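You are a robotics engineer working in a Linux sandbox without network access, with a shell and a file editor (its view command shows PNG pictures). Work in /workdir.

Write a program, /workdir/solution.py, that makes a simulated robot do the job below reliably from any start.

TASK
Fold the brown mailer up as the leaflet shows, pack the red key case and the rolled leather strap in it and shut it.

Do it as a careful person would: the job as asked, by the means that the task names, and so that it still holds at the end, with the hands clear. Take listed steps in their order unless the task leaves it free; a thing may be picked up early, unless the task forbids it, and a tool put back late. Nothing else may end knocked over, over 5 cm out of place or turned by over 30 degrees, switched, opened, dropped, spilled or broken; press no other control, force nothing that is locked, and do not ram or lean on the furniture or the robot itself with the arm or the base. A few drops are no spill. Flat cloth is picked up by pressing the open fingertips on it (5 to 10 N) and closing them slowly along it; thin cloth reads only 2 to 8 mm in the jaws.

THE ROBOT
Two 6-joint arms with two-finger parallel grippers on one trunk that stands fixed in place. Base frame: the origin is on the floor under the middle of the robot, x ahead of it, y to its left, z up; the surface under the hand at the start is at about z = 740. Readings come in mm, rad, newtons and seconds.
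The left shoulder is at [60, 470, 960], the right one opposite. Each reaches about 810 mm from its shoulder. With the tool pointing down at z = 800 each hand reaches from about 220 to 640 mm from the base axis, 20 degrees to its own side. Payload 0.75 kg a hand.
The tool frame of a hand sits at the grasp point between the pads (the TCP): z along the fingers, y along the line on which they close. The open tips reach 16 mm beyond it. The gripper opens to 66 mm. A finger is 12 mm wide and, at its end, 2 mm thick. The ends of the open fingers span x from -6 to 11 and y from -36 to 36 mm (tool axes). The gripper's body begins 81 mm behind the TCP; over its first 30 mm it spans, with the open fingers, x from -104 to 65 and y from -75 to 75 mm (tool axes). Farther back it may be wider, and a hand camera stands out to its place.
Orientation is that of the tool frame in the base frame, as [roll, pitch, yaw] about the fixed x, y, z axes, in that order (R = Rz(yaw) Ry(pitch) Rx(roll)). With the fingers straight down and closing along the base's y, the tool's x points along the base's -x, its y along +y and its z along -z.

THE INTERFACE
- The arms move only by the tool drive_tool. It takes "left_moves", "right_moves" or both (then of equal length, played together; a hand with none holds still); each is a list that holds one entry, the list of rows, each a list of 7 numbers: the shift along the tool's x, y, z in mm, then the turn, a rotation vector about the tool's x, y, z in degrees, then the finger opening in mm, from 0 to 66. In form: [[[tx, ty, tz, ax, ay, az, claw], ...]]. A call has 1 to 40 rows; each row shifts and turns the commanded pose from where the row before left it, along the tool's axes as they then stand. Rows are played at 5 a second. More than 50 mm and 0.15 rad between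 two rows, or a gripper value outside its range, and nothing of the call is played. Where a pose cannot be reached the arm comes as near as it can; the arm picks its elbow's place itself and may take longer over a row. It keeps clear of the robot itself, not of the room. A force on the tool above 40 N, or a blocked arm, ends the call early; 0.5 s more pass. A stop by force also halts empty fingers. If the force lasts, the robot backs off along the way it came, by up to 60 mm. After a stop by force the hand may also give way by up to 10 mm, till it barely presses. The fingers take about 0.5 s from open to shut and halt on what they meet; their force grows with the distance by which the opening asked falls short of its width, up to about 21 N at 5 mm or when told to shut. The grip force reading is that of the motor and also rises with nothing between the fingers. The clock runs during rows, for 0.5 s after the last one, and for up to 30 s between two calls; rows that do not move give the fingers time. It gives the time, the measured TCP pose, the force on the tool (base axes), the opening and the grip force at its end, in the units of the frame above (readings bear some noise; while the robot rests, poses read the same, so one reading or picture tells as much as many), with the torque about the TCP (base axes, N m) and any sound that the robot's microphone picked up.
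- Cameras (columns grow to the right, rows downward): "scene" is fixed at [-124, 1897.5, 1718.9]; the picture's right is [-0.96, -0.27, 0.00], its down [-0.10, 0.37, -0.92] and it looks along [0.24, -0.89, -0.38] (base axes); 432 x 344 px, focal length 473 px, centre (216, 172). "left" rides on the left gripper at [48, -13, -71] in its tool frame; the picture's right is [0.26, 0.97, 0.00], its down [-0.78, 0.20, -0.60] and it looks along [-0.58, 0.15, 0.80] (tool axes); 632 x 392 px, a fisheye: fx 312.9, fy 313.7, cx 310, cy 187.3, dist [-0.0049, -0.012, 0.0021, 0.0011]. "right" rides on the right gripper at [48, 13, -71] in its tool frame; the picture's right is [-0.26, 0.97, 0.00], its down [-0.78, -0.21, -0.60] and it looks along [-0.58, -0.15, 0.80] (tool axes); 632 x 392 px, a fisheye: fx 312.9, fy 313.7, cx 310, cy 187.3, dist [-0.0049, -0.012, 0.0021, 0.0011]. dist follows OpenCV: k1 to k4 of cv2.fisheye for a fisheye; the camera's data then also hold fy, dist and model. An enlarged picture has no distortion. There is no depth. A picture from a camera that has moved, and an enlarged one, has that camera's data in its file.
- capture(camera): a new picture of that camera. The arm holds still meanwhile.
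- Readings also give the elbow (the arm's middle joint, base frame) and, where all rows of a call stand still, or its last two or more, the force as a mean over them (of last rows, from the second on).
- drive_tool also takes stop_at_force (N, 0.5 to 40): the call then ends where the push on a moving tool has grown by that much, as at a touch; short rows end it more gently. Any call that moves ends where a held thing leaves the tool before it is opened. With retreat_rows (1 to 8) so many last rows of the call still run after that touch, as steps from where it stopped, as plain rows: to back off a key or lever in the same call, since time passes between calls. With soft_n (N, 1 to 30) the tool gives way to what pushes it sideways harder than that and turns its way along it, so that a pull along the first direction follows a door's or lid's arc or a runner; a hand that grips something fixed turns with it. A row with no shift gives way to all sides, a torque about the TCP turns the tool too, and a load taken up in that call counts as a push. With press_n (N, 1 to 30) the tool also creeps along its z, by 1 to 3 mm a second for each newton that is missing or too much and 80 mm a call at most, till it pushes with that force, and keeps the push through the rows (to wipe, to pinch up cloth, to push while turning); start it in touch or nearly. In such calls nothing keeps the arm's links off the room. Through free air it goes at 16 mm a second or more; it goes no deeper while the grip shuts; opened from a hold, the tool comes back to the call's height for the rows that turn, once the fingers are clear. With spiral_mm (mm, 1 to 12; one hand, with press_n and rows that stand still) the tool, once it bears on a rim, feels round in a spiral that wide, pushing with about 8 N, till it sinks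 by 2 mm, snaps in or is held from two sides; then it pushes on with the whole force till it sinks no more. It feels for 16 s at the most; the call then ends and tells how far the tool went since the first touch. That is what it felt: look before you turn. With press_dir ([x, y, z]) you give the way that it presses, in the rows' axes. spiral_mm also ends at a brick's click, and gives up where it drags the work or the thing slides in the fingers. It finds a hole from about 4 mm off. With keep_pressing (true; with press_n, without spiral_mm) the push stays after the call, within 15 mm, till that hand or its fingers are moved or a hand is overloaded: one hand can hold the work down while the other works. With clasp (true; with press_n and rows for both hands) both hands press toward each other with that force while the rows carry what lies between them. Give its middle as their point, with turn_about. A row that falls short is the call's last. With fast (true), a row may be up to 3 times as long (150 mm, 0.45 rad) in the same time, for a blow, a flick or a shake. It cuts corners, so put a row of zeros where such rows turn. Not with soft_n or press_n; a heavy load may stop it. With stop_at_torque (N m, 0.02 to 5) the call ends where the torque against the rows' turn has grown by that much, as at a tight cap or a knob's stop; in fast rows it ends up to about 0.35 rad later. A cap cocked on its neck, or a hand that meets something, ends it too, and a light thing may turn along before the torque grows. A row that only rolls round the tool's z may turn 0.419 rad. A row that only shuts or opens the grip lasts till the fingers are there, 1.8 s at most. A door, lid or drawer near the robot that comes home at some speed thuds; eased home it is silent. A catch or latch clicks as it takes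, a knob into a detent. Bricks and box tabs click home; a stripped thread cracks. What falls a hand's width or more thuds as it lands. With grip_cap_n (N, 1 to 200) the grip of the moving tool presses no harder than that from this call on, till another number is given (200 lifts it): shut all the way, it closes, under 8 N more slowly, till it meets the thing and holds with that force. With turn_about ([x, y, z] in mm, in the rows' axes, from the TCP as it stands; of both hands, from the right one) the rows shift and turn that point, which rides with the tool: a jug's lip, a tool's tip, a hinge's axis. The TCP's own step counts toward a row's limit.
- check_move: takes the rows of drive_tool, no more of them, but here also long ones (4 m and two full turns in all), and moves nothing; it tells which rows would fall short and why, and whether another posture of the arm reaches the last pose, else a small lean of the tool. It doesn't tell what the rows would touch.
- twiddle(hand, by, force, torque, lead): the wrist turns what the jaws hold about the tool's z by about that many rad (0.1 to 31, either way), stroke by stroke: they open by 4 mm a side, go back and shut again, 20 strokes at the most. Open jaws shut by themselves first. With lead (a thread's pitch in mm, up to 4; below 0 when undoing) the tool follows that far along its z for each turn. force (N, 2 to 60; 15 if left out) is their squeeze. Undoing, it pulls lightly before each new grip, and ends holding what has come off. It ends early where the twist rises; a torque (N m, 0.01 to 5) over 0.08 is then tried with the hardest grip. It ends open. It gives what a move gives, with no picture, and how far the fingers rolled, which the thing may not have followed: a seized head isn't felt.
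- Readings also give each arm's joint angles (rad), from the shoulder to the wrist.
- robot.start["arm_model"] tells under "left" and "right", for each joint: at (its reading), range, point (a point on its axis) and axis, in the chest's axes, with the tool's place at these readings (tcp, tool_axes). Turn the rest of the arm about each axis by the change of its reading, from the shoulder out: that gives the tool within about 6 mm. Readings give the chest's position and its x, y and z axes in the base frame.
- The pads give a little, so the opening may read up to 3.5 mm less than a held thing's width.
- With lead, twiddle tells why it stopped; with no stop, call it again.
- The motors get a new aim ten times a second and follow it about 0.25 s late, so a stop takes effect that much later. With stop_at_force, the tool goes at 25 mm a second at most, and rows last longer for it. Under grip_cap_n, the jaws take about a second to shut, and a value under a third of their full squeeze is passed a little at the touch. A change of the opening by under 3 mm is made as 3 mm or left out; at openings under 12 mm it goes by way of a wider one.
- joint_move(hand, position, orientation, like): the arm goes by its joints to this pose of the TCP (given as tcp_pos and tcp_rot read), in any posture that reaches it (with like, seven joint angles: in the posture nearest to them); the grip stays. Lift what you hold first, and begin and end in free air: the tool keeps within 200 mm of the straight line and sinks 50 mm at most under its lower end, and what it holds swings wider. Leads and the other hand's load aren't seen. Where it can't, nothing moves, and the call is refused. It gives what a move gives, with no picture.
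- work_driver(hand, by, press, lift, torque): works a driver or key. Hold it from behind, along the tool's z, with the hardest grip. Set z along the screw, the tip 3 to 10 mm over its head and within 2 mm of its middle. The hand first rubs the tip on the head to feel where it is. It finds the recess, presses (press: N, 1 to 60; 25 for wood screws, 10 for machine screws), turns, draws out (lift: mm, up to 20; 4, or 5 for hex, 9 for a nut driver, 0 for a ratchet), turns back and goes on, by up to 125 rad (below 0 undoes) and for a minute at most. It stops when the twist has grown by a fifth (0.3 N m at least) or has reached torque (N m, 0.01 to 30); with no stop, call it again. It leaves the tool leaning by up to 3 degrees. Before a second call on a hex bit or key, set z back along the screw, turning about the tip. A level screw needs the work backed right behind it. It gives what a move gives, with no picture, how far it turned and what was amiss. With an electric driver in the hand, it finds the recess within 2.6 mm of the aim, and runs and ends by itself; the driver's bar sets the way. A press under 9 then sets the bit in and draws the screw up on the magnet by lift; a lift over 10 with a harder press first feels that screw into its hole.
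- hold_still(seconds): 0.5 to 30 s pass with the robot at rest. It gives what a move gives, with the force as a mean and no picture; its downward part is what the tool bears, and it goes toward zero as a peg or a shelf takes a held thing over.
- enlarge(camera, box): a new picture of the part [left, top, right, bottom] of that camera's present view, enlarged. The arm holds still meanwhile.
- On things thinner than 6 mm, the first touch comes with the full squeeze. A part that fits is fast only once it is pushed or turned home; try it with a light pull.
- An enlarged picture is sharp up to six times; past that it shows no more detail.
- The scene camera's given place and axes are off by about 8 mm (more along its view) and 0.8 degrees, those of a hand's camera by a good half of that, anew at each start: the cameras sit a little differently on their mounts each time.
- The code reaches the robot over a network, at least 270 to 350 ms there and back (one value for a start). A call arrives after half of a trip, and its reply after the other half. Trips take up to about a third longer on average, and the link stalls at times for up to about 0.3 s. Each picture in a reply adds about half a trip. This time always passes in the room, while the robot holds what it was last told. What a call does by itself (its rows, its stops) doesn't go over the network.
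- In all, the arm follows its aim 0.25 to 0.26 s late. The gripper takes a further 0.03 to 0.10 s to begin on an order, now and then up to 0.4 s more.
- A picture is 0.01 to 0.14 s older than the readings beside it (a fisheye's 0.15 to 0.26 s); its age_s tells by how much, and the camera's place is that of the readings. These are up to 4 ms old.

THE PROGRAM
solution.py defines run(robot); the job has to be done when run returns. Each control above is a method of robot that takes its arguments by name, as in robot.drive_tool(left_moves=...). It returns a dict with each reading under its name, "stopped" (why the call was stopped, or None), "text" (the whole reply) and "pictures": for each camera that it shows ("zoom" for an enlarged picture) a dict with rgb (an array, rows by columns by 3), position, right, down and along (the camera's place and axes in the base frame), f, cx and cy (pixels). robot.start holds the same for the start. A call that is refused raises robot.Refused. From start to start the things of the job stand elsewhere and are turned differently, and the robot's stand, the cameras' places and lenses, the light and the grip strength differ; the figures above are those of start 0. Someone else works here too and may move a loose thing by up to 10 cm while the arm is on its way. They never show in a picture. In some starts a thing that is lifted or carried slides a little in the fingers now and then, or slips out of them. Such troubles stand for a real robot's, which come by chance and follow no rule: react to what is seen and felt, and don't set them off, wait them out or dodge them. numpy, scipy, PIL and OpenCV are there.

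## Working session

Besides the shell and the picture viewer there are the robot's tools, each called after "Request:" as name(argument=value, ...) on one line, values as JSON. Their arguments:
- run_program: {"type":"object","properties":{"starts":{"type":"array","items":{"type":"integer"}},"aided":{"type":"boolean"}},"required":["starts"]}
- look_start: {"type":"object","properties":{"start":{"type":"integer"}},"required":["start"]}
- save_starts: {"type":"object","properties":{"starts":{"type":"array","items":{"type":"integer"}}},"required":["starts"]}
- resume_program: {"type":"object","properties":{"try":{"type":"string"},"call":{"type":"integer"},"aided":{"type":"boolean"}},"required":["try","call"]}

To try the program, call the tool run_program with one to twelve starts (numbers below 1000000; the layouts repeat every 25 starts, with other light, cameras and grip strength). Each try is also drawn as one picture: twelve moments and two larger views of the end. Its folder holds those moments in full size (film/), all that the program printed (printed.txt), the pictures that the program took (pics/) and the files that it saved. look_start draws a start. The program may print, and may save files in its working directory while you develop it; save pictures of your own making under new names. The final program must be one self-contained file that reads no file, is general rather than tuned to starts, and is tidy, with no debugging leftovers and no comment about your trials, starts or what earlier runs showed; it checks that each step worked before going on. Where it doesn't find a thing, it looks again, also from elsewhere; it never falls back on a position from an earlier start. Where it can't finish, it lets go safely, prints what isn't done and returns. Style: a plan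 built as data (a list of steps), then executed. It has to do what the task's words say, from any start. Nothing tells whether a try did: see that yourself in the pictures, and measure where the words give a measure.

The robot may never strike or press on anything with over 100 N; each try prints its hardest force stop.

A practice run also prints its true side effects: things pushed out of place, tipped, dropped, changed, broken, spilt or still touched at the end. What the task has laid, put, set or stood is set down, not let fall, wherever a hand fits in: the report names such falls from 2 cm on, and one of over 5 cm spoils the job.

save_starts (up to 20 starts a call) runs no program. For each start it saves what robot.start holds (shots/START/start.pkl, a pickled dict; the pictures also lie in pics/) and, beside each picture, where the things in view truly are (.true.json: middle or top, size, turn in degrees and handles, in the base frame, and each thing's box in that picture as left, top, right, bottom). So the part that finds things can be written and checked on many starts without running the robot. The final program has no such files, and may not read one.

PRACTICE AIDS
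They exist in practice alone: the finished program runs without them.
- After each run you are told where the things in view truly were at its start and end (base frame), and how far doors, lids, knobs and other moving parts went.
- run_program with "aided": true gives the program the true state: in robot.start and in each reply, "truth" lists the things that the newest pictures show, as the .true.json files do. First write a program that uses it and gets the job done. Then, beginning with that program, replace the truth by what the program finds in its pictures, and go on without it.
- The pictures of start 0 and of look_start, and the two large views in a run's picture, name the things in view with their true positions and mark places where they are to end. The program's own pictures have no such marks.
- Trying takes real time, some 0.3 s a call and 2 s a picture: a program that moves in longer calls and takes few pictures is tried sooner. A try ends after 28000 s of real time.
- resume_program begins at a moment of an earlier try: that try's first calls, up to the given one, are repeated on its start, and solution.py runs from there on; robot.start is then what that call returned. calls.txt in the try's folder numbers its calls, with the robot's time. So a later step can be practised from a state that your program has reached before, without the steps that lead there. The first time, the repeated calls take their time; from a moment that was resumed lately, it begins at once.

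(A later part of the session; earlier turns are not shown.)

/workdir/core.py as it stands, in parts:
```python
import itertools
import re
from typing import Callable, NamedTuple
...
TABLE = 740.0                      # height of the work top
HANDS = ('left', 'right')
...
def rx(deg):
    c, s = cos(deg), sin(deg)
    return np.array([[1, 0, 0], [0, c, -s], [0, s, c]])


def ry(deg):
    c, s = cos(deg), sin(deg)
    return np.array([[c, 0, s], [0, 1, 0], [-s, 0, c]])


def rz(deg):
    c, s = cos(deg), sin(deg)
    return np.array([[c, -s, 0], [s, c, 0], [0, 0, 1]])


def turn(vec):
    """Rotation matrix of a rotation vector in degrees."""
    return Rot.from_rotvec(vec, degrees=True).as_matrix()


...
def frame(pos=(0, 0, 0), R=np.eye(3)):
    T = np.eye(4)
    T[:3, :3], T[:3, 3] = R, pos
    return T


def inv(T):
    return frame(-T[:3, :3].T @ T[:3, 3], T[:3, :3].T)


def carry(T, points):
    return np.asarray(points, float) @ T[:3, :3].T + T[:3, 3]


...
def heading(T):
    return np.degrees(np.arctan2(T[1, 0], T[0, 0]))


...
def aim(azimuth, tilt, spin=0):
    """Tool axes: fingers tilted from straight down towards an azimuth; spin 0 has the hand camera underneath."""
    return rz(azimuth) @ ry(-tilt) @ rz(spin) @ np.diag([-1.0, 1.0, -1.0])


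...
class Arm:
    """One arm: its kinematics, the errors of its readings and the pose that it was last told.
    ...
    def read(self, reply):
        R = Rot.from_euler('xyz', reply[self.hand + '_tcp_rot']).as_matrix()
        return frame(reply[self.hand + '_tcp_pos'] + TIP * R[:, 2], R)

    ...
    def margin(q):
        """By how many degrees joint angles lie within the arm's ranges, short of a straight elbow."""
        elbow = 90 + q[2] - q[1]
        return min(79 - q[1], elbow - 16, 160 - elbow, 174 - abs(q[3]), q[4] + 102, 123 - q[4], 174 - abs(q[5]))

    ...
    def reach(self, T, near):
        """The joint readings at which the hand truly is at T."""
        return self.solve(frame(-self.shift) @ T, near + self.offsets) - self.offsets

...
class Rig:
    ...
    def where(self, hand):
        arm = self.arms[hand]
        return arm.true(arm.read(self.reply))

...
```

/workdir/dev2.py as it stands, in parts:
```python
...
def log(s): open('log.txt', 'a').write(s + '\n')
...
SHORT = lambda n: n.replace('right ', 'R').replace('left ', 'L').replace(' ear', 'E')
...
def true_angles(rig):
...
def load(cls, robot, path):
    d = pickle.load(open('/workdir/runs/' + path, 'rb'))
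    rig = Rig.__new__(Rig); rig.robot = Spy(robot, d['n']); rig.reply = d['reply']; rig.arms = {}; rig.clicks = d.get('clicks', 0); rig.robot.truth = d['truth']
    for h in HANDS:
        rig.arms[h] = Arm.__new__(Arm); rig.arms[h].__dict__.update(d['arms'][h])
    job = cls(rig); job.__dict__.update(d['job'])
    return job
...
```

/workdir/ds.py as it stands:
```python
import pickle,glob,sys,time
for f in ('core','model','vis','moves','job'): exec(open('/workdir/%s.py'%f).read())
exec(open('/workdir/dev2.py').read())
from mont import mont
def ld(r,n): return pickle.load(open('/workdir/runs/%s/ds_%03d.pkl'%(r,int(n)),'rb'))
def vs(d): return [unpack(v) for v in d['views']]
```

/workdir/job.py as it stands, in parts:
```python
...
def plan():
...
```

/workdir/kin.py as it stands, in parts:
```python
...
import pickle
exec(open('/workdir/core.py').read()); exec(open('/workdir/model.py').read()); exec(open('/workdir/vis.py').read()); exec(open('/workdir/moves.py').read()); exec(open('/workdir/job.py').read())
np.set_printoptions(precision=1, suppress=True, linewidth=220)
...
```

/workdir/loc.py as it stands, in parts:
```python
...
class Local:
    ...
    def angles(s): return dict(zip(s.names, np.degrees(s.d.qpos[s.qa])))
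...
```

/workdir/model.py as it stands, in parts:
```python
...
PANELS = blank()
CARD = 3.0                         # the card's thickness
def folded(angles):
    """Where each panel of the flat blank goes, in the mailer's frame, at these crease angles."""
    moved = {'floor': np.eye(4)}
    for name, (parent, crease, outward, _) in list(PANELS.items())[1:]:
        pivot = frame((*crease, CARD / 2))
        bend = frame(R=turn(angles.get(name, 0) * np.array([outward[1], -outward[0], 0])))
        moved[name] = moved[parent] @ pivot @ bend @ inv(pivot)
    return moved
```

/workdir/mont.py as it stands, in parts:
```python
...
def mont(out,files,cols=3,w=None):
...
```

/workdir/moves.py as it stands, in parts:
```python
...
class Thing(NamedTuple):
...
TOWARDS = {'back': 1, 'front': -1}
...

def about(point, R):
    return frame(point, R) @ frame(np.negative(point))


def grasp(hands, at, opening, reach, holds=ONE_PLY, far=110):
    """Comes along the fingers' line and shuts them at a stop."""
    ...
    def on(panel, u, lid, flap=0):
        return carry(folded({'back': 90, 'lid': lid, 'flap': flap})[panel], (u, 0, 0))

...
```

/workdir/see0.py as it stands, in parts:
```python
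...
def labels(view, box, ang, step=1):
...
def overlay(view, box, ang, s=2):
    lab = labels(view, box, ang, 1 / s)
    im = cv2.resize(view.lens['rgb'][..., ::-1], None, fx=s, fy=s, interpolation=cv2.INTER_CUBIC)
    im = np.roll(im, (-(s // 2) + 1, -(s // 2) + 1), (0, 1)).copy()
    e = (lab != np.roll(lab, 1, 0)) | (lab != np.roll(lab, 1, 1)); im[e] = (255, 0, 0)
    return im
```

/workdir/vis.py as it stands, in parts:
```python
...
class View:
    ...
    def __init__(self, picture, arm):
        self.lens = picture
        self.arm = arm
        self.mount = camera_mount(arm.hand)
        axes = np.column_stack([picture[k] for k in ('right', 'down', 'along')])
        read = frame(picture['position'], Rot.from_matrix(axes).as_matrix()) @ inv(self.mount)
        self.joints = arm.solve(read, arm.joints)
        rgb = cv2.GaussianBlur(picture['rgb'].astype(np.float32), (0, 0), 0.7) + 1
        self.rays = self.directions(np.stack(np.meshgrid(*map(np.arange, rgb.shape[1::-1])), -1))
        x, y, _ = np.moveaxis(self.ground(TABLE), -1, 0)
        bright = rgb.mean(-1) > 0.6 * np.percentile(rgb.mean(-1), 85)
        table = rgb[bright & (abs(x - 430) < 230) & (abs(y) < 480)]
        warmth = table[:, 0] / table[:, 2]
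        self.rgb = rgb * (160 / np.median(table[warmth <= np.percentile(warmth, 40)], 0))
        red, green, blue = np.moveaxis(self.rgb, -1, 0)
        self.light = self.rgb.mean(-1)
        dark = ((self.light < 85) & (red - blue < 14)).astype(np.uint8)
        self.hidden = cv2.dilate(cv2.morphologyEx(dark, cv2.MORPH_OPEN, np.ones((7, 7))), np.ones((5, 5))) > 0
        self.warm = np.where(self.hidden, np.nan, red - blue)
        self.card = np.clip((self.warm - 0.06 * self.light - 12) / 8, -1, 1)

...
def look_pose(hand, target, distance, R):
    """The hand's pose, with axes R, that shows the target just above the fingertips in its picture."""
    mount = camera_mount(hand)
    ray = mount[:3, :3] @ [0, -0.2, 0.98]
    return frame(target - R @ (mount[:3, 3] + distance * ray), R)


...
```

View /workdir/pics/a.png

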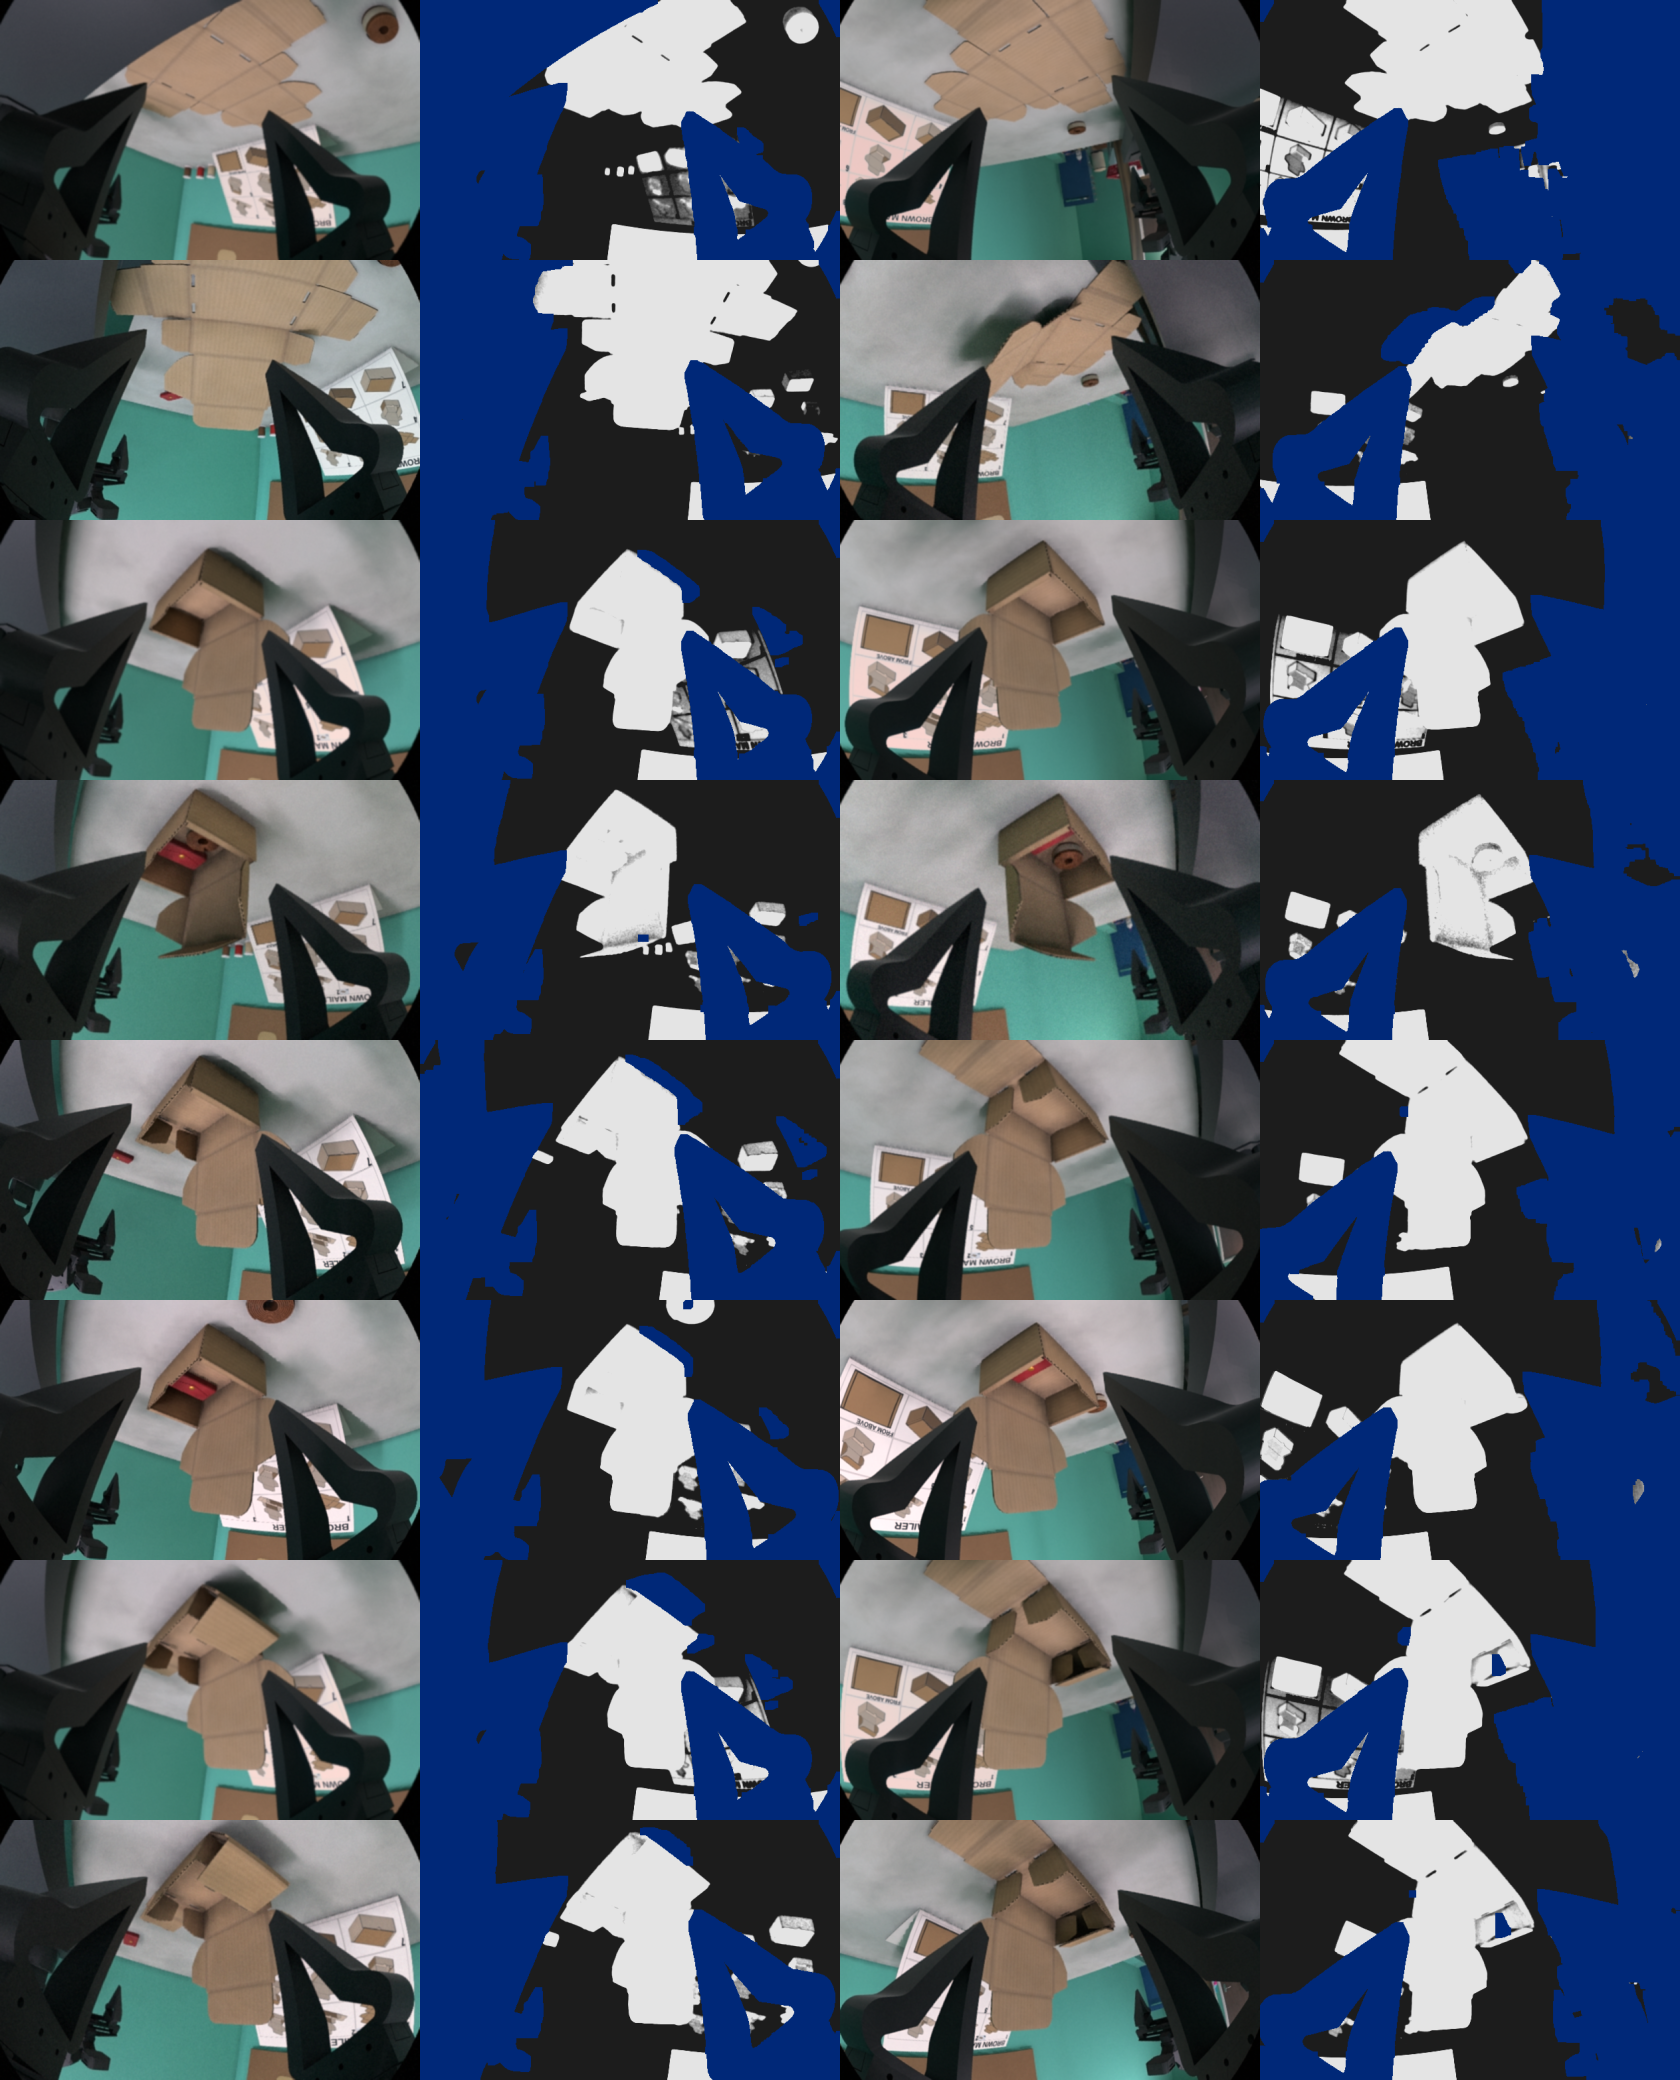

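```bash
cd /workdir && python3 - <<'EOF'
s=open('vis.py').read()
s=s.replace("((self.light < 85) & (red - blue < 14))","((self.light < 62) & (red - blue < 9))")
s=s.replace("np.clip((self.warm - 0.06 * self.light - 12) / 8, -1, 1)","np.clip((self.warm - np.interp(self.light, (40, 100, 165, 255), (9, 18, 22, 80))) / 8, -1, 1)")
open('vis.py','w').write(s)
s=open('model.py').read()
s=s.replace('''        pivot = frame((*crease, CARD / 2))
        bend = frame(R=turn(angles.get(name, 0) * np.array([outward[1], -outward[0], 0])))
        moved[name] = moved[parent] @ pivot @ bend @ inv(pivot)
''','''        angle = angles.get(name, 0)
        moved[name] = moved[parent] @ about((*crease, CARD / 2), ry(-outward[0] * angle) if outward[0] else rx(outward[1] * angle))
''')
open('model.py','w').write(s)
s=open('moves.py').read()
s=s.replace('''def about(point, R):
    return frame(point, R) @ frame(np.negative(point))


''','')
open('moves.py','w').write(s)
s=open('core.py').read()
s=s.replace('''def carry(T, points):''','''def about(point, R):
    return frame(point - R @ point, R)


def carry(T, points):''')
s=s.replace('import itertools\n','import functools\nimport itertools\n')
open('core.py','w').write(s)
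EOF
cat > see.py <<'EOF'

# ---------------------------------------------------------------- fitting shapes to pictures

class Solid:
    """An upright convex prism, as the planes that bound it."""

    def __init__(self, outline, height):
        corners = cv2.convexHull(np.float32(outline))[:, 0].astype(float)
        sides = (np.roll(corners, -1, 0) - corners) @ [[0, -1], [1, 0]]
        self.normals = np.vstack([np.c_[sides, np.zeros(len(sides))], [[0, 0, 1], [0, 0, -1]]])
        self.offsets = np.r_[(sides * corners).sum(1), height, 0]
        middle, radius = cv2.minEnclosingCircle(np.float32(corners))
        self.middle, self.radius = np.array([*middle, height / 2]), np.hypot(radius, height / 2)

    def hits(self, T, rays):
        """Which rays from the origin meet the solid at pose T, and how far out."""
        middle = carry(T, self.middle)
        near = np.flatnonzero(np.float32(middle) @ rays > np.sqrt(max(0, middle @ middle - self.radius ** 2)))
        normals = self.normals @ T[:3, :3].T
        along = np.float32(normals) @ rays.take(near, 1) + np.float32(1e-9)
        depth = np.float32(self.offsets + normals @ T[:3, 3])[:, None] / along
        enter = (depth * (along < 0)).max(0)
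        hit = enter < np.where(along > 0, depth, np.inf).min(0)
        return near[hit], enter[hit]


class Sight:
    """Every so many pixels of a view, with how well each has the colour that is sought (-1 to 1)."""

    def __init__(self, view, colour, stride):
        seen = ~np.isnan(colour[::stride, ::stride])
        self.eye, self.area = inv(view.pose()), stride ** 2
        self.rays = view.rays[::stride, ::stride][seen].T.copy()
        self.colour = colour[::stride, ::stride][seen].astype(float)
        self.weight = np.maximum(self.colour, 0)
        self.shade = self.weight * np.log(view.light[::stride, ::stride][seen] / 100)
        self.hits = functools.lru_cache(64)(self.cast)

    def cast(self, solid, pose):
        return solid.hits(self.eye @ np.frombuffer(pose).reshape(4, 4), self.rays)

    def owners(self, parts):
        """For each pixel the number of the (solid, pose) that it shows, or 0."""
        nearest, owner = np.full(len(self.colour), np.inf, np.float32), np.zeros(len(self.colour), int)
        for k, (solid, T) in enumerate(parts, 1):
            pixels, depth = self.hits(solid, T.tobytes())
            nearer = depth < nearest[pixels]
            nearest[pixels[nearer]], owner[pixels[nearer]] = depth[nearer], k
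        return owner

    def score(self, parts, shading):
        """High where the parts cover the colour and nothing else, and each covers pixels of one shade."""
        owner = self.owners(parts)
        evenness = (np.bincount(owner, self.shade) ** 2 / (np.bincount(owner, self.weight) + 1)).sum()
        return self.area * (self.colour @ (owner > 0) + shading * evenness)


def climb(score, state, names, steps):
    """Changes the named entries of a state by ever smaller steps, as long as the score gains."""
    best = score(state)
    for step in steps:
        for _ in range(12):
            start = state
            for name, sign in itertools.product(names, (1, -1)):
                trial = {**state, name: state[name] + sign * step * UNITS.get(name, 2)}
                if (value := score(trial)) > best:
                    state, best = trial, value
            if state is start:
                break
            trial = {name: 2 * state[name] - start[name] for name in state}
            if (value := score(trial)) > best:
                state, best = trial, value
    return state


UNITS = {'x': 1, 'y': 1, 'yaw': 0.5, 'back': 0.5, 'lid': 0.7, 'front': 1, 'left outer': 1, 'right outer': 1}
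PLACE = ('x', 'y', 'yaw')
CREASES = tuple(PANELS)[1:]
SOLIDS = {name: Solid(panel[3], CARD) for name, panel in PANELS.items()}
SH = 4; PR = 1.0


def pose_of(state):
    return frame((state['x'], state['y'], state.get('z', TABLE)), rz(state['yaw']))


def mailer_parts(state):
    pose = pose_of(state)
    return [(SOLIDS[name], pose @ T) for name, T in folded(state).items()]


def fit_mailer(views, guesses, worked):
    """The mailer's place and crease angles, from guesses at them and the names of the creases that were worked on."""
    def scorer(stride, guess):
        def score(state):
            parts = mailer_parts(state)
            change = sum(abs(state[name] - guess[name]) for name in CREASES if name not in worked)
            return sum(sight.score(parts, SH) for sight in sights[stride]) - PR * change
        return score
    sights = {stride: [Sight(view, view.card, stride) for view in views] for stride in (2, 5)}
    found = []
    for guess in guesses:
        score = scorer(5, guess)
        state = climb(score, guess, PLACE, (16, 6))
        state = climb(score, state, (*PLACE, *worked), (6, 2))
        for name in worked:
            state = max([state] + [{**state, name: angle} for angle in range(0, 121, 8)], key=score)
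        found.append((score(state), state, guess))
    _, state, guess = max(found, key=lambda f: f[0])
    return climb(scorer(2, guess), state, PLACE + CREASES, (2, 1, 0.4))
EOF
sed -i "s/'model','vis',/'model','vis','see',/" ds.py
sed -i "1,/^SOLIDS/d" see0.py
cat > tv.py <<'EOF'
exec(open('/workdir/ds.py').read()); exec(open('/workdir/see0.py').read())
ST=plan()
def tstate(d):
    class R: pass
    rig=R(); rig.robot=R(); rig.robot.truth=d['truth']
    B=d['frames']['mailer']; m={**d['measures'],**true_angles(rig)}
    return {**{k:float(m[k]) for k in CREASES},'x':B[0,3],'y':B[1,3],'yaw':heading(B)}, set(true_angles(rig))
def cases(r):
    prev=None
    for f in sorted(glob.glob('/workdir/runs/%s/ds_*.pkl'%r)):
        d=pickle.load(open(f,'rb'))
        if d['tag'] in ('park','look'):
            t,known=tstate(d)
            if d['tag']=='look' and prev: yield f[-7:-4],d,prev,t,known
            prev=t
def test(r,only=None):
    for n,d,prev,t,known in cases(r):
        if only and n not in only: continue
        step=ST[d['index'] if r>='058_start4' or d['index']<8 or r=='058_start16' else min(d['index'],17)]
        worked=[k for k in step.gives if k in CREASES]
        exp={**prev,**{k:np.mean(step.gives[k]) for k in worked}}
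        if step.goal: exp.update(x=step.goal,y=-25,yaw=0)
        if 'roll' in step.name: exp.update({worked[1]:85,worked[2]:95})
        g=[prev,exp]
        if np.hypot(t['x']-prev['x'],t['y']-prev['y'])>25 and d['index'] in (0,1,3,4): g=[prev,{**prev,'x':322 if d['index']<2 else 432,'y':-25,'yaw':0}]
        if 'roll' in step.name: g.append({**prev,**dict(zip(worked,(51,44,67)))})
        V=vs(d); t0=time.time(); s=fit_mailer(V,g,worked); dt=time.time()-t0
        print(r[1:],n,'s%d'%d['index'],'%.1fs'%dt,'e %.1f %.1f %.1f'%tuple(s[k]-t[k] for k in PLACE),' '.join('%s %d/%d'%(SHORT(k),round(s[k]),round(t[k])) for k in CREASES if abs(s[k]-t[k])>(1.5 if k=='back' else 4) and k in known),flush=True)
        yield n,V,s,t
if __name__=='__main__':
    for r in sys.argv[1:]: list(test(r))
EOF
export OMP_NUM_THREADS=1 OPENBLAS_NUM_THREADS=1; (python3 tv.py 061_start7 > /tmp/a.txt 2>&1 & python3 tv.py 058_start3 > /tmp/b.txt 2>&1; wait); cat /tmp/a.txt /tmp/b.txt
```

```text
61_start7 050 s0 1.6s e 2.4 1.0 0.0 front 6/0
61_start7 064 s0 1.8s e 0.0 1.6 0.2 LfrontE 6/0 Rtop -5/0
61_start7 075 s1 1.6s e 0.6 0.0 -0.0 
61_start7 098 s2 2.5s e -0.1 0.0 0.0 LbackE 5/0 Rwing 5/0
61_start7 110 s3 2.5s e -1.0 0.4 0.2 front 7/0 RfrontE 6/1
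61_start7 124 s4 2.2s e 0.0 -0.4 0.2 
61_start7 142 s5 3.2s e 0.5 -0.6 0.8 
61_start7 174 s6 2.1s e -0.5 -0.4 0.5 
61_start7 205 s7 2.0s e -1.1 1.0 0.8 LbackE 98/93
61_start7 248 s8 3.0s e -0.4 2.0 0.0 back 83/90 lid 8/1 Lwing 5/0 Linner 52/100 Rwing 11/0
61_start7 258 s9 1.4s e 0.0 1.0 0.0 Ltop 98/93 Linner 39/86
61_start7 297 s10 2.3s e 0.0 2.0 -0.5 Linner 80/87 RbackE 94/90 Rinner 72/99
61_start7 307 s11 2.1s e 0.6 2.0 0.0 Linner 76/87 Rinner 70/86
61_start7 328 s12 2.1s e 0.4 2.0 0.2 Ltop 81/93 RbackE 108/90 Rinner 92/86
61_start7 350 s13 2.0s e 1.0 2.0 0.0 Linner 43/87
61_start7 374 s14 2.0s e 0.4 1.4 -0.5 Linner 50/87 Rinner 64/86
61_start7 397 s15 3.0s e -0.4 1.6 0.0 Ltop 96/92 Linner 78/87 RbackE 100/90 Rwing 101/54 Rinner 94/86
61_start7 407 s16 1.9s e 0.6 2.0 -0.5 Rwing 100/93 Rtop 97/93
61_start7 425 s17 2.1s e 0.0 2.0 0.5 Ltop 85/92
58_start3 050 s0 0.9s e 0.4 0.8 -0.2 
58_start3 062 s0 1.3s e 1.0 -1.0 -0.0 
58_start3 073 s0 1.5s e 0.0 0.0 -0.5 LfrontE 5/0 RfrontE 13/0
58_start3 085 s1 1.3s e -0.4 0.0 -1.0 LfrontE 6/0 RfrontE 11/0
58_start3 109 s2 2.6s e 1.6 0.4 -0.2 RbackE 6/0
58_start3 125 s3 2.0s e 0.0 1.0 0.0 RfrontE 10/0
58_start3 137 s4 1.5s e 0.0 0.6 0.0 
58_start3 155 s5 3.0s e 1.0 1.4 0.0 back 75/74
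58_start3 188 s6 1.8s e 0.0 0.4 0.0 
58_start3 223 s7 1.8s e 0.4 0.6 0.2 
58_start3 265 s8 2.8s e 0.0 0.0 0.0 back 76/79 LfrontE 75/87 Ltop 19/48 Linner 90/63 Rwing 6/0
58_start3 297 s8 2.7s e 0.0 0.4 0.0 Ltop 84/79 Linner 50/100
58_start3 332 s10 2.5s e 1.0 0.4 -0.7 Linner 85/100 Rinner 83/98
58_start3 354 s12 1.7s e 0.8 1.2 -0.2 Ltop 72/79 Linner 90/100
58_start3 378 s13 2.5s e 0.4 1.0 -1.0 Linner 69/100 Rinner 72/98
58_start3 406 s14 3.2s e 0.0 1.4 -0.2 Linner 61/100 Rtop 86/81
58_start3 429 s15 1.6s e 0.4 1.4 0.5 Lwing 99/53 Rwing 95/57 Rtop 86/81 Rinner 102/98
58_start3 440 s16 2.1s e 1.4 0.0 -0.5 Lwing 104/94 Linner 70/100 Rwing 100/92 Rtop 77/81 Rinner 74/98
58_start3 459 s17 3.4s e 0.6 0.4 0.2 Ltop 71/79 Rtop 69/81
```

```bash
cd /workdir && python3 - <<'EOF'
s=open('see.py').read()
a=s.index('class Sight:'); b=s.index('def climb')
s=s[:a]+'''class Sight:
    """Every so many pixels of a view, with how well each has the colour that is sought (-1 to 1)."""

    def __init__(self, view, colour, stride):
        colour = colour[::stride, ::stride]
        seen = ~np.isnan(colour)
        self.eye, self.stride = inv(view.pose()), stride
        self.rays = view.rays[::stride, ::stride][seen].T.copy()
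        self.colour = colour[seen].astype(float)
        number = np.where(colour > 0, np.cumsum(seen).reshape(seen.shape) - 1, -1)
        pairs = np.hstack([[number[1:].ravel(), number[:-1].ravel()], [number[:, 1:].ravel(), number[:, :-1].ravel()]])
        self.pairs = pairs[:, pairs.min(0) >= 0]
        shade = np.log(view.light[::stride, ::stride][seen])[self.pairs]
        self.edges = np.minimum(abs(shade[0] - shade[1]), CAP) / CAP - BASE
        self.hits = functools.lru_cache(64)(self.cast)

    def cast(self, solid, pose):
        return solid.hits(self.eye @ np.frombuffer(pose).reshape(4, 4), self.rays)

    def owners(self, parts):
        """For each pixel the number of the (solid, pose) that it shows, or 0."""
        nearest, owner = np.full(len(self.colour), np.inf, np.float32), np.zeros(len(self.colour), int)
        for k, (solid, T) in enumerate(parts, 1):
            pixels, depth = self.hits(solid, T.tobytes())
            nearer = depth < nearest[pixels]
            nearest[pixels[nearer]], owner[pixels[nearer]] = depth[nearer], k
        return owner

    def score(self, parts):
        """High where the parts cover the colour and nothing else, and the shade changes from one to the next."""
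        owner = self.owners(parts)
        a, b = owner[self.pairs]
        return self.stride ** 2 * (self.colour @ (owner > 0) + SH * self.edges @ ((a != b) & (a * b > 0)))


'''+s[b:]
s=s.replace("SH = 4; PR = 1.0","import os; SH, PR, CAP, BASE = eval(os.environ.get('P', '1.5, 1.0, 0.25, 0.3'))")
s=s.replace("sight.score(parts, SH)","sight.score(parts)")
s=s.replace("change = sum(abs(state[name] - guess[name]) for name in CREASES if name not in worked)","change = sum(abs(state[name] - guess[name]) for name in CREASES)")
s=s.replace("return climb(scorer(2, guess), state, PLACE + CREASES, (2, 1, 0.4))","return climb(scorer(2, guess), state, {*PLACE, *worked, *(wall for wall in TOWARDS if state[wall] > 20)}, (2, 1, 0.4))")
open('see.py','w').write(s)
s=open('tv.py').read()
s=s.replace("if abs(s[k]-t[k])>(1.5 if k=='back' else 4) and k in known","if abs(s[k]-t[k])>(1.5 if k=='back' else 4) and k in known and (k in worked or k in TOWARDS)")
open('tv.py','w').write(s)
EOF
export OMP_NUM_THREADS=1 OPENBLAS_NUM_THREADS=1; (python3 tv.py 061_start7 > /tmp/a.txt 2>&1 & python3 tv.py 058_start3 > /tmp/b.txt 2>&1; wait); cat /tmp/a.txt /tmp/b.txt
```

```text
61_start7 050 s0 1.1s e 0.5 2.0 0.0 
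61_start7 064 s0 0.6s e 0.0 -0.4 0.3 
61_start7 075 s1 0.8s e 0.6 0.0 -0.0 
61_start7 098 s2 1.2s e 0.9 0.4 0.3 
61_start7 110 s3 0.8s e 0.0 -1.0 0.0 LfrontE 8/44
61_start7 124 s4 0.9s e 0.0 0.4 0.0 
61_start7 142 s5 1.2s e 0.0 -0.2 0.7 
61_start7 174 s6 1.2s e -0.5 0.4 0.5 
61_start7 205 s7 1.2s e -1.1 0.0 0.7 
61_start7 248 s8 2.9s e 0.0 1.6 -0.3 Ltop 74/79
61_start7 258 s9 1.2s e 0.0 1.0 0.0 Ltop 78/93 Linner 99/86
61_start7 297 s10 2.9s e 0.2 1.6 -1.0 Rinner 85/99
61_start7 307 s11 1.6s e 0.0 2.0 0.3 Rtop 86/93 Rinner 92/86
61_start7 328 s12 0.6s e 0.0 2.0 0.0 
61_start7 350 s13 0.8s e 0.4 1.4 0.2 
61_start7 374 s14 1.1s e 0.0 0.6 -0.5 
61_start7 397 s15 1.0s e -0.1 1.4 0.0 
61_start7 407 s16 1.2s e 0.0 1.6 -0.7 
61_start7 425 s17 1.6s e 1.0 2.6 0.8 
58_start3 050 s0 0.6s e 0.4 0.8 0.0 
58_start3 062 s0 0.9s e 1.0 -1.0 -0.0 
58_start3 073 s0 1.0s e 0.0 0.4 -0.5 
58_start3 085 s1 1.0s e 0.0 -1.4 -0.5 
58_start3 109 s2 1.4s e 2.0 -0.2 0.0 
58_start3 125 s3 1.2s e -0.4 1.4 -0.2 
58_start3 137 s4 1.5s e 0.0 0.0 0.2 
58_start3 155 s5 1.4s e 0.4 0.8 0.3 
58_start3 188 s6 1.1s e 0.0 1.0 0.0 
58_start3 223 s7 1.4s e 0.6 0.0 0.2 
58_start3 265 s8 2.0s e 1.0 -0.2 0.0 
58_start3 297 s8 1.9s e 0.0 1.0 0.0 
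58_start3 332 s10 1.8s e 0.6 0.4 -0.5 Rtop 76/81 Rinner 92/98
58_start3 354 s12 1.0s e 0.0 0.6 -0.7 
58_start3 378 s13 1.0s e 0.0 0.0 -0.5 
58_start3 406 s14 1.7s e 0.0 0.4 0.0 
58_start3 429 s15 1.7s e 0.4 -0.4 0.0 
58_start3 440 s16 1.7s e 1.0 -0.2 -0.5 
58_start3 459 s17 2.1s e 0.4 0.2 0.2 
```

```bash
cd /workdir && export OMP_NUM_THREADS=1 OPENBLAS_NUM_THREADS=1; (python3 tv.py 054_start1 054_start17 055_start0 055_start1 057_start0 057_start17 > /tmp/a.txt 2>&1 & python3 tv.py 057_start2 058_start16 058_start4 061_start1 061_start5 061_start6 > /tmp/b.txt 2>&1; wait); cat /tmp/a.txt /tmp/b.txt | awk '{ if (NF>8 || $6^2>4 || $7^2>4 || $8^2>1) print; n++ } END {print n}'; python3 - <<'EOF'
__name__='x'
exec(open('/workdir/tv.py').read())
ims=[]
for n,V,s,t in test('061_start7',['110']):
    ims+=[overlay(v,pose_of(q),q)[:560,250:1150] for q in (s,t) for v in V]
mont('pics/a.png',ims,2,700)
EOF
```

```text
54_start1 127 s2 1.7s e 4.0 -1.0 -0.5 
54_start1 152 s4 1.4s e 2.4 0.0 -0.7 
54_start17 174 s5 1.2s e -2.3 1.5 -0.5 
54_start17 204 s6 1.3s e -2.7 1.9 0.0 RfrontE 179/0
54_start17 220 s6 2.0s e -3.0 1.6 0.2 
54_start17 230 s6 1.3s e -2.9 3.1 0.2 RbackE 66/70
55_start0 051 s0 0.6s e 1.6 -2.8 1.0 
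55_start1 061 s0 1.1s e 2.4 -0.4 -1.0 
55_start1 111 s2 1.4s e 4.0 -0.6 -0.2 
55_start1 123 s3 1.1s e 2.4 0.4 -0.3 
55_start1 135 s4 1.2s e 2.0 -0.4 -0.8 RfrontE 31/46
55_start1 182 s5 1.4s e 2.2 -0.3 -0.5 
55_start1 209 s6 1.4s e 1.4 -1.0 -0.3 RfrontE 89/93
55_start1 225 s7 1.6s e 1.2 -0.9 -0.5 LfrontE 13/-1
55_start1 241 s7 1.7s e 2.6 -0.9 -0.7 
55_start1 310 s8 1.9s e 2.0 -1.0 -0.3 Ltop 41/46
55_start1 336 s8 1.8s e 1.0 -1.6 -0.5 Ltop 42/46 Linner 66/61
55_start1 373 s8 1.7s e 1.4 -1.4 -0.8 Linner 61/65
57_start0 115 s4 0.9s e -2.4 2.0 0.5 
57_start0 242 s8 1.7s e -0.6 2.0 0.2 Ltop 39/45 Linner 71/66
57_start0 312 s8 1.8s e -1.4 2.4 0.7 
57_start17 180 s6 1.5s e -2.9 1.6 0.3 
57_start17 199 s7 1.3s e -3.0 1.0 0.0 
57_start17 234 s7 1.3s e -2.3 0.6 -0.5 
57_start2 127 s4 1.3s e -1.0 0.6 0.5 RfrontE 35/45
57_start2 146 s5 1.6s e -1.4 2.3 -0.2 
57_start2 180 s6 1.6s e -2.6 1.5 0.2 
57_start2 212 s7 1.7s e -2.6 1.4 0.6 
57_start2 256 s8 1.5s e -1.6 1.4 -0.5 Ltop 80/70 Linner 98/107
57_start2 267 s9 1.1s e -0.4 0.6 0.4 Ltop 75/70 Linner 100/107
57_start2 276 s9 1.1s e -2.0 1.2 -0.2 Ltop 77/70 Linner 99/106
57_start2 284 s9 0.7s e -2.4 2.0 0.0 Ltop 77/70 Linner 98/106
58_start16 299 s8 2.1s e 0.0 0.0 -0.2 Ltop 32/43 Linner 79/68
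58_start16 383 s8 1.8s e 0.0 0.0 0.3 Ltop 38/43 Linner 75/69
58_start4 157 s5 1.2s e 0.4 1.1 1.5 
58_start4 275 s8 3.2s e 0.0 1.0 1.0 Ltop 67/71
58_start4 294 s9 1.2s e 0.0 0.0 0.8 Linner 107/102
58_start4 303 s9 1.2s e 0.0 1.0 1.0 Ltop 86/79
61_start1 049 s0 0.7s e 1.7 2.3 -0.7 
61_start1 100 s2 1.5s e 3.7 -0.9 -0.3 
61_start1 256 s8 2.4s e 1.4 -0.6 -0.2 Ltop 36/44 Linner 73/66
61_start1 291 s8 1.0s e 2.4 -0.6 -0.5 
61_start5 252 s8 2.4s e 1.0 -1.0 -0.3 Ltop 85/79
61_start5 263 s9 0.7s e 1.0 -0.6 -0.5 Ltop 79/93 Linner 100/86
61_start5 298 s10 1.4s e 1.0 0.0 0.0 Rinner 90/100
61_start6 146 s5 1.6s e -1.2 3.0 -1.0 
61_start6 212 s7 1.6s e -1.6 2.4 -0.3 
61_start6 252 s8 2.5s e -1.6 1.0 -0.5 Ltop 70/79 Linner 109/100
61_start6 263 s9 0.9s e 0.0 2.0 -0.8 Ltop 79/93 Linner 100/86
61_start6 299 s10 1.6s e 1.0 -0.6 0.0 Rtop 73/80
61_start6 308 s11 0.8s e 1.0 -1.0 -0.5 Rtop 86/93 Rinner 95/86
177
61_start7 110 s3 1.2s e 0.0 -1.0 0.0 LfrontE 8/44
```

View /workdir/pics/a.png

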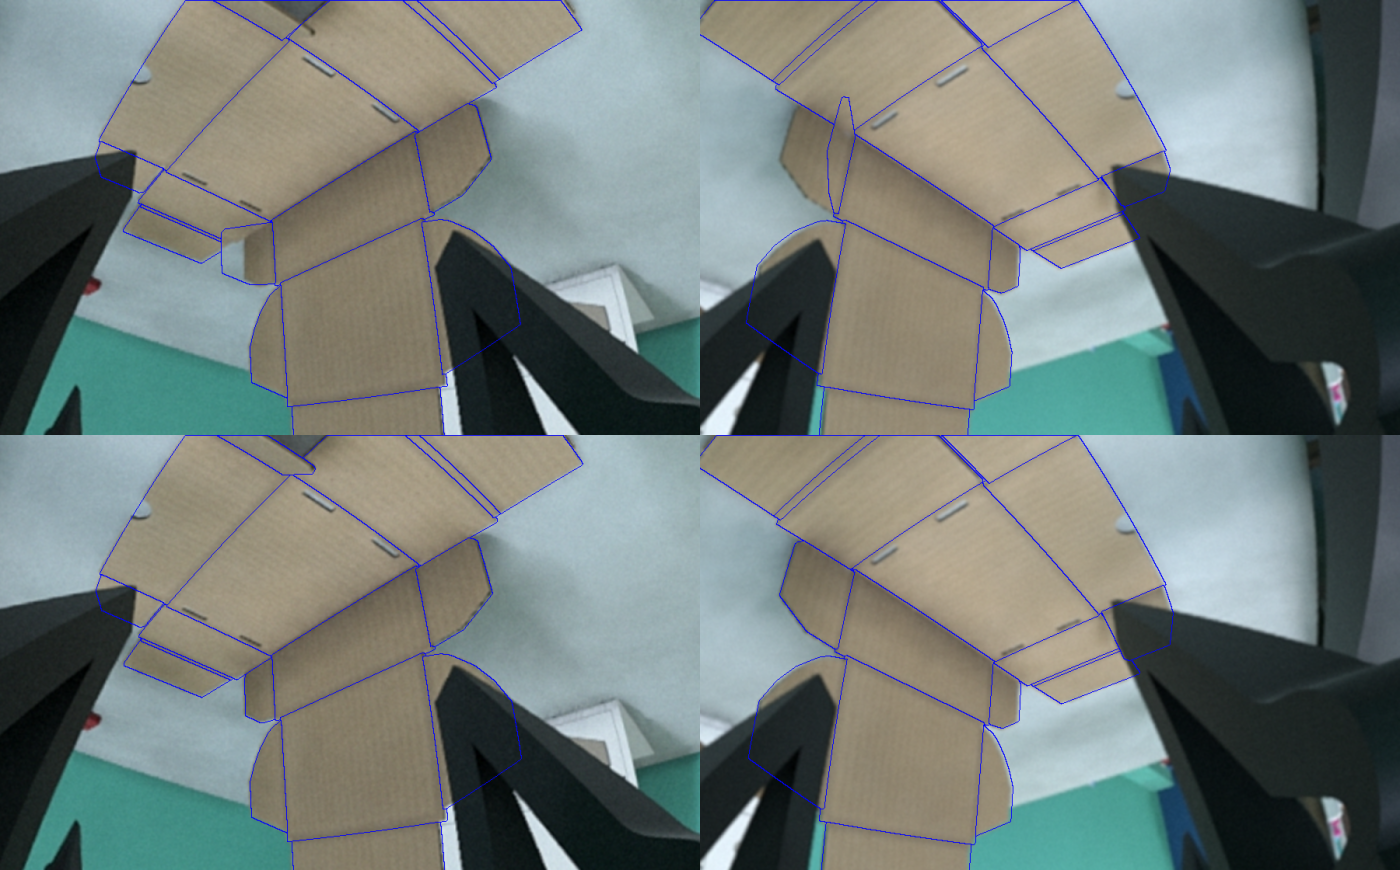

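```bash
cd /workdir && python3 - <<'EOF'
__name__='x'
exec(open('/workdir/tv.py').read())
V=vs(ld('061_start7',110)); v=V[1]
Z=dict.fromkeys(CREASES,0); B=frame((400,-15,740))
S={'flat':{**Z,'right back ear':44,'left back ear':44},'fe':{**Z,'back':77,'left front ear':44,'right front ear':44},'up':{**Z,'back':77,'front':80},
'flap':{**Z,'back':90,'front':90,'flap':60,'left wing':55,'right wing':55,**{h+' '+p:90 for h in HANDS for p in ('outer','top','inner','front ear','back ear')}}}
ims=[]
for tgt,dist,az,tilt in (((10,0,30),350,68,30),((-15,-15,25),390,68,28),((-20,-25,25),400,75,20),((-15,-25,25),400,60,20)):
    P=B@look_pose('right',np.array(tgt,float),dist,aim(az,tilt))
    q=v.arm.reach(P,v.joints); print(P[:3,3],(inv(B)@P@v.mount)[:3,3],q,Arm.margin(q))
    v.pose=lambda: P@v.mount
    for k,s in S.items():
        lab=labels(v,B,s); im=(np.random.RandomState(1).randint(80,255,(20,3))[lab]*(lab>0)[...,None]).astype(np.uint8); im[v.hidden]=im[v.hidden]//3+(40,0,0); ims.append(im)
mont('pics/a.png',ims,4,400)
EOF
```

```text
[ 312.5 -188.7  921.2] [-131.2 -247.9  232.8] [ 39.7   3.4  31.6  27.4  33.5 -45.1] 41.82879796530999
[ 273.7 -226.3  947.3] [-169.4 -283.8  261.8] [ 39.6  -8.9  24.5  21.8  41.6 -39.1] 36.61165584598797
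[ 297.7 -228.2  983.7] [-134.  -282.3  309.4] [ 37.1  -3.3  15.2  16.7  59.1 -42.5] 51.503625952132836
[ 256.8 -200.5  983.7] [-191.7 -244.   309.4] [51.5 -6.5 14.9  6.  55.  -9. ] 48.55281357270843
```

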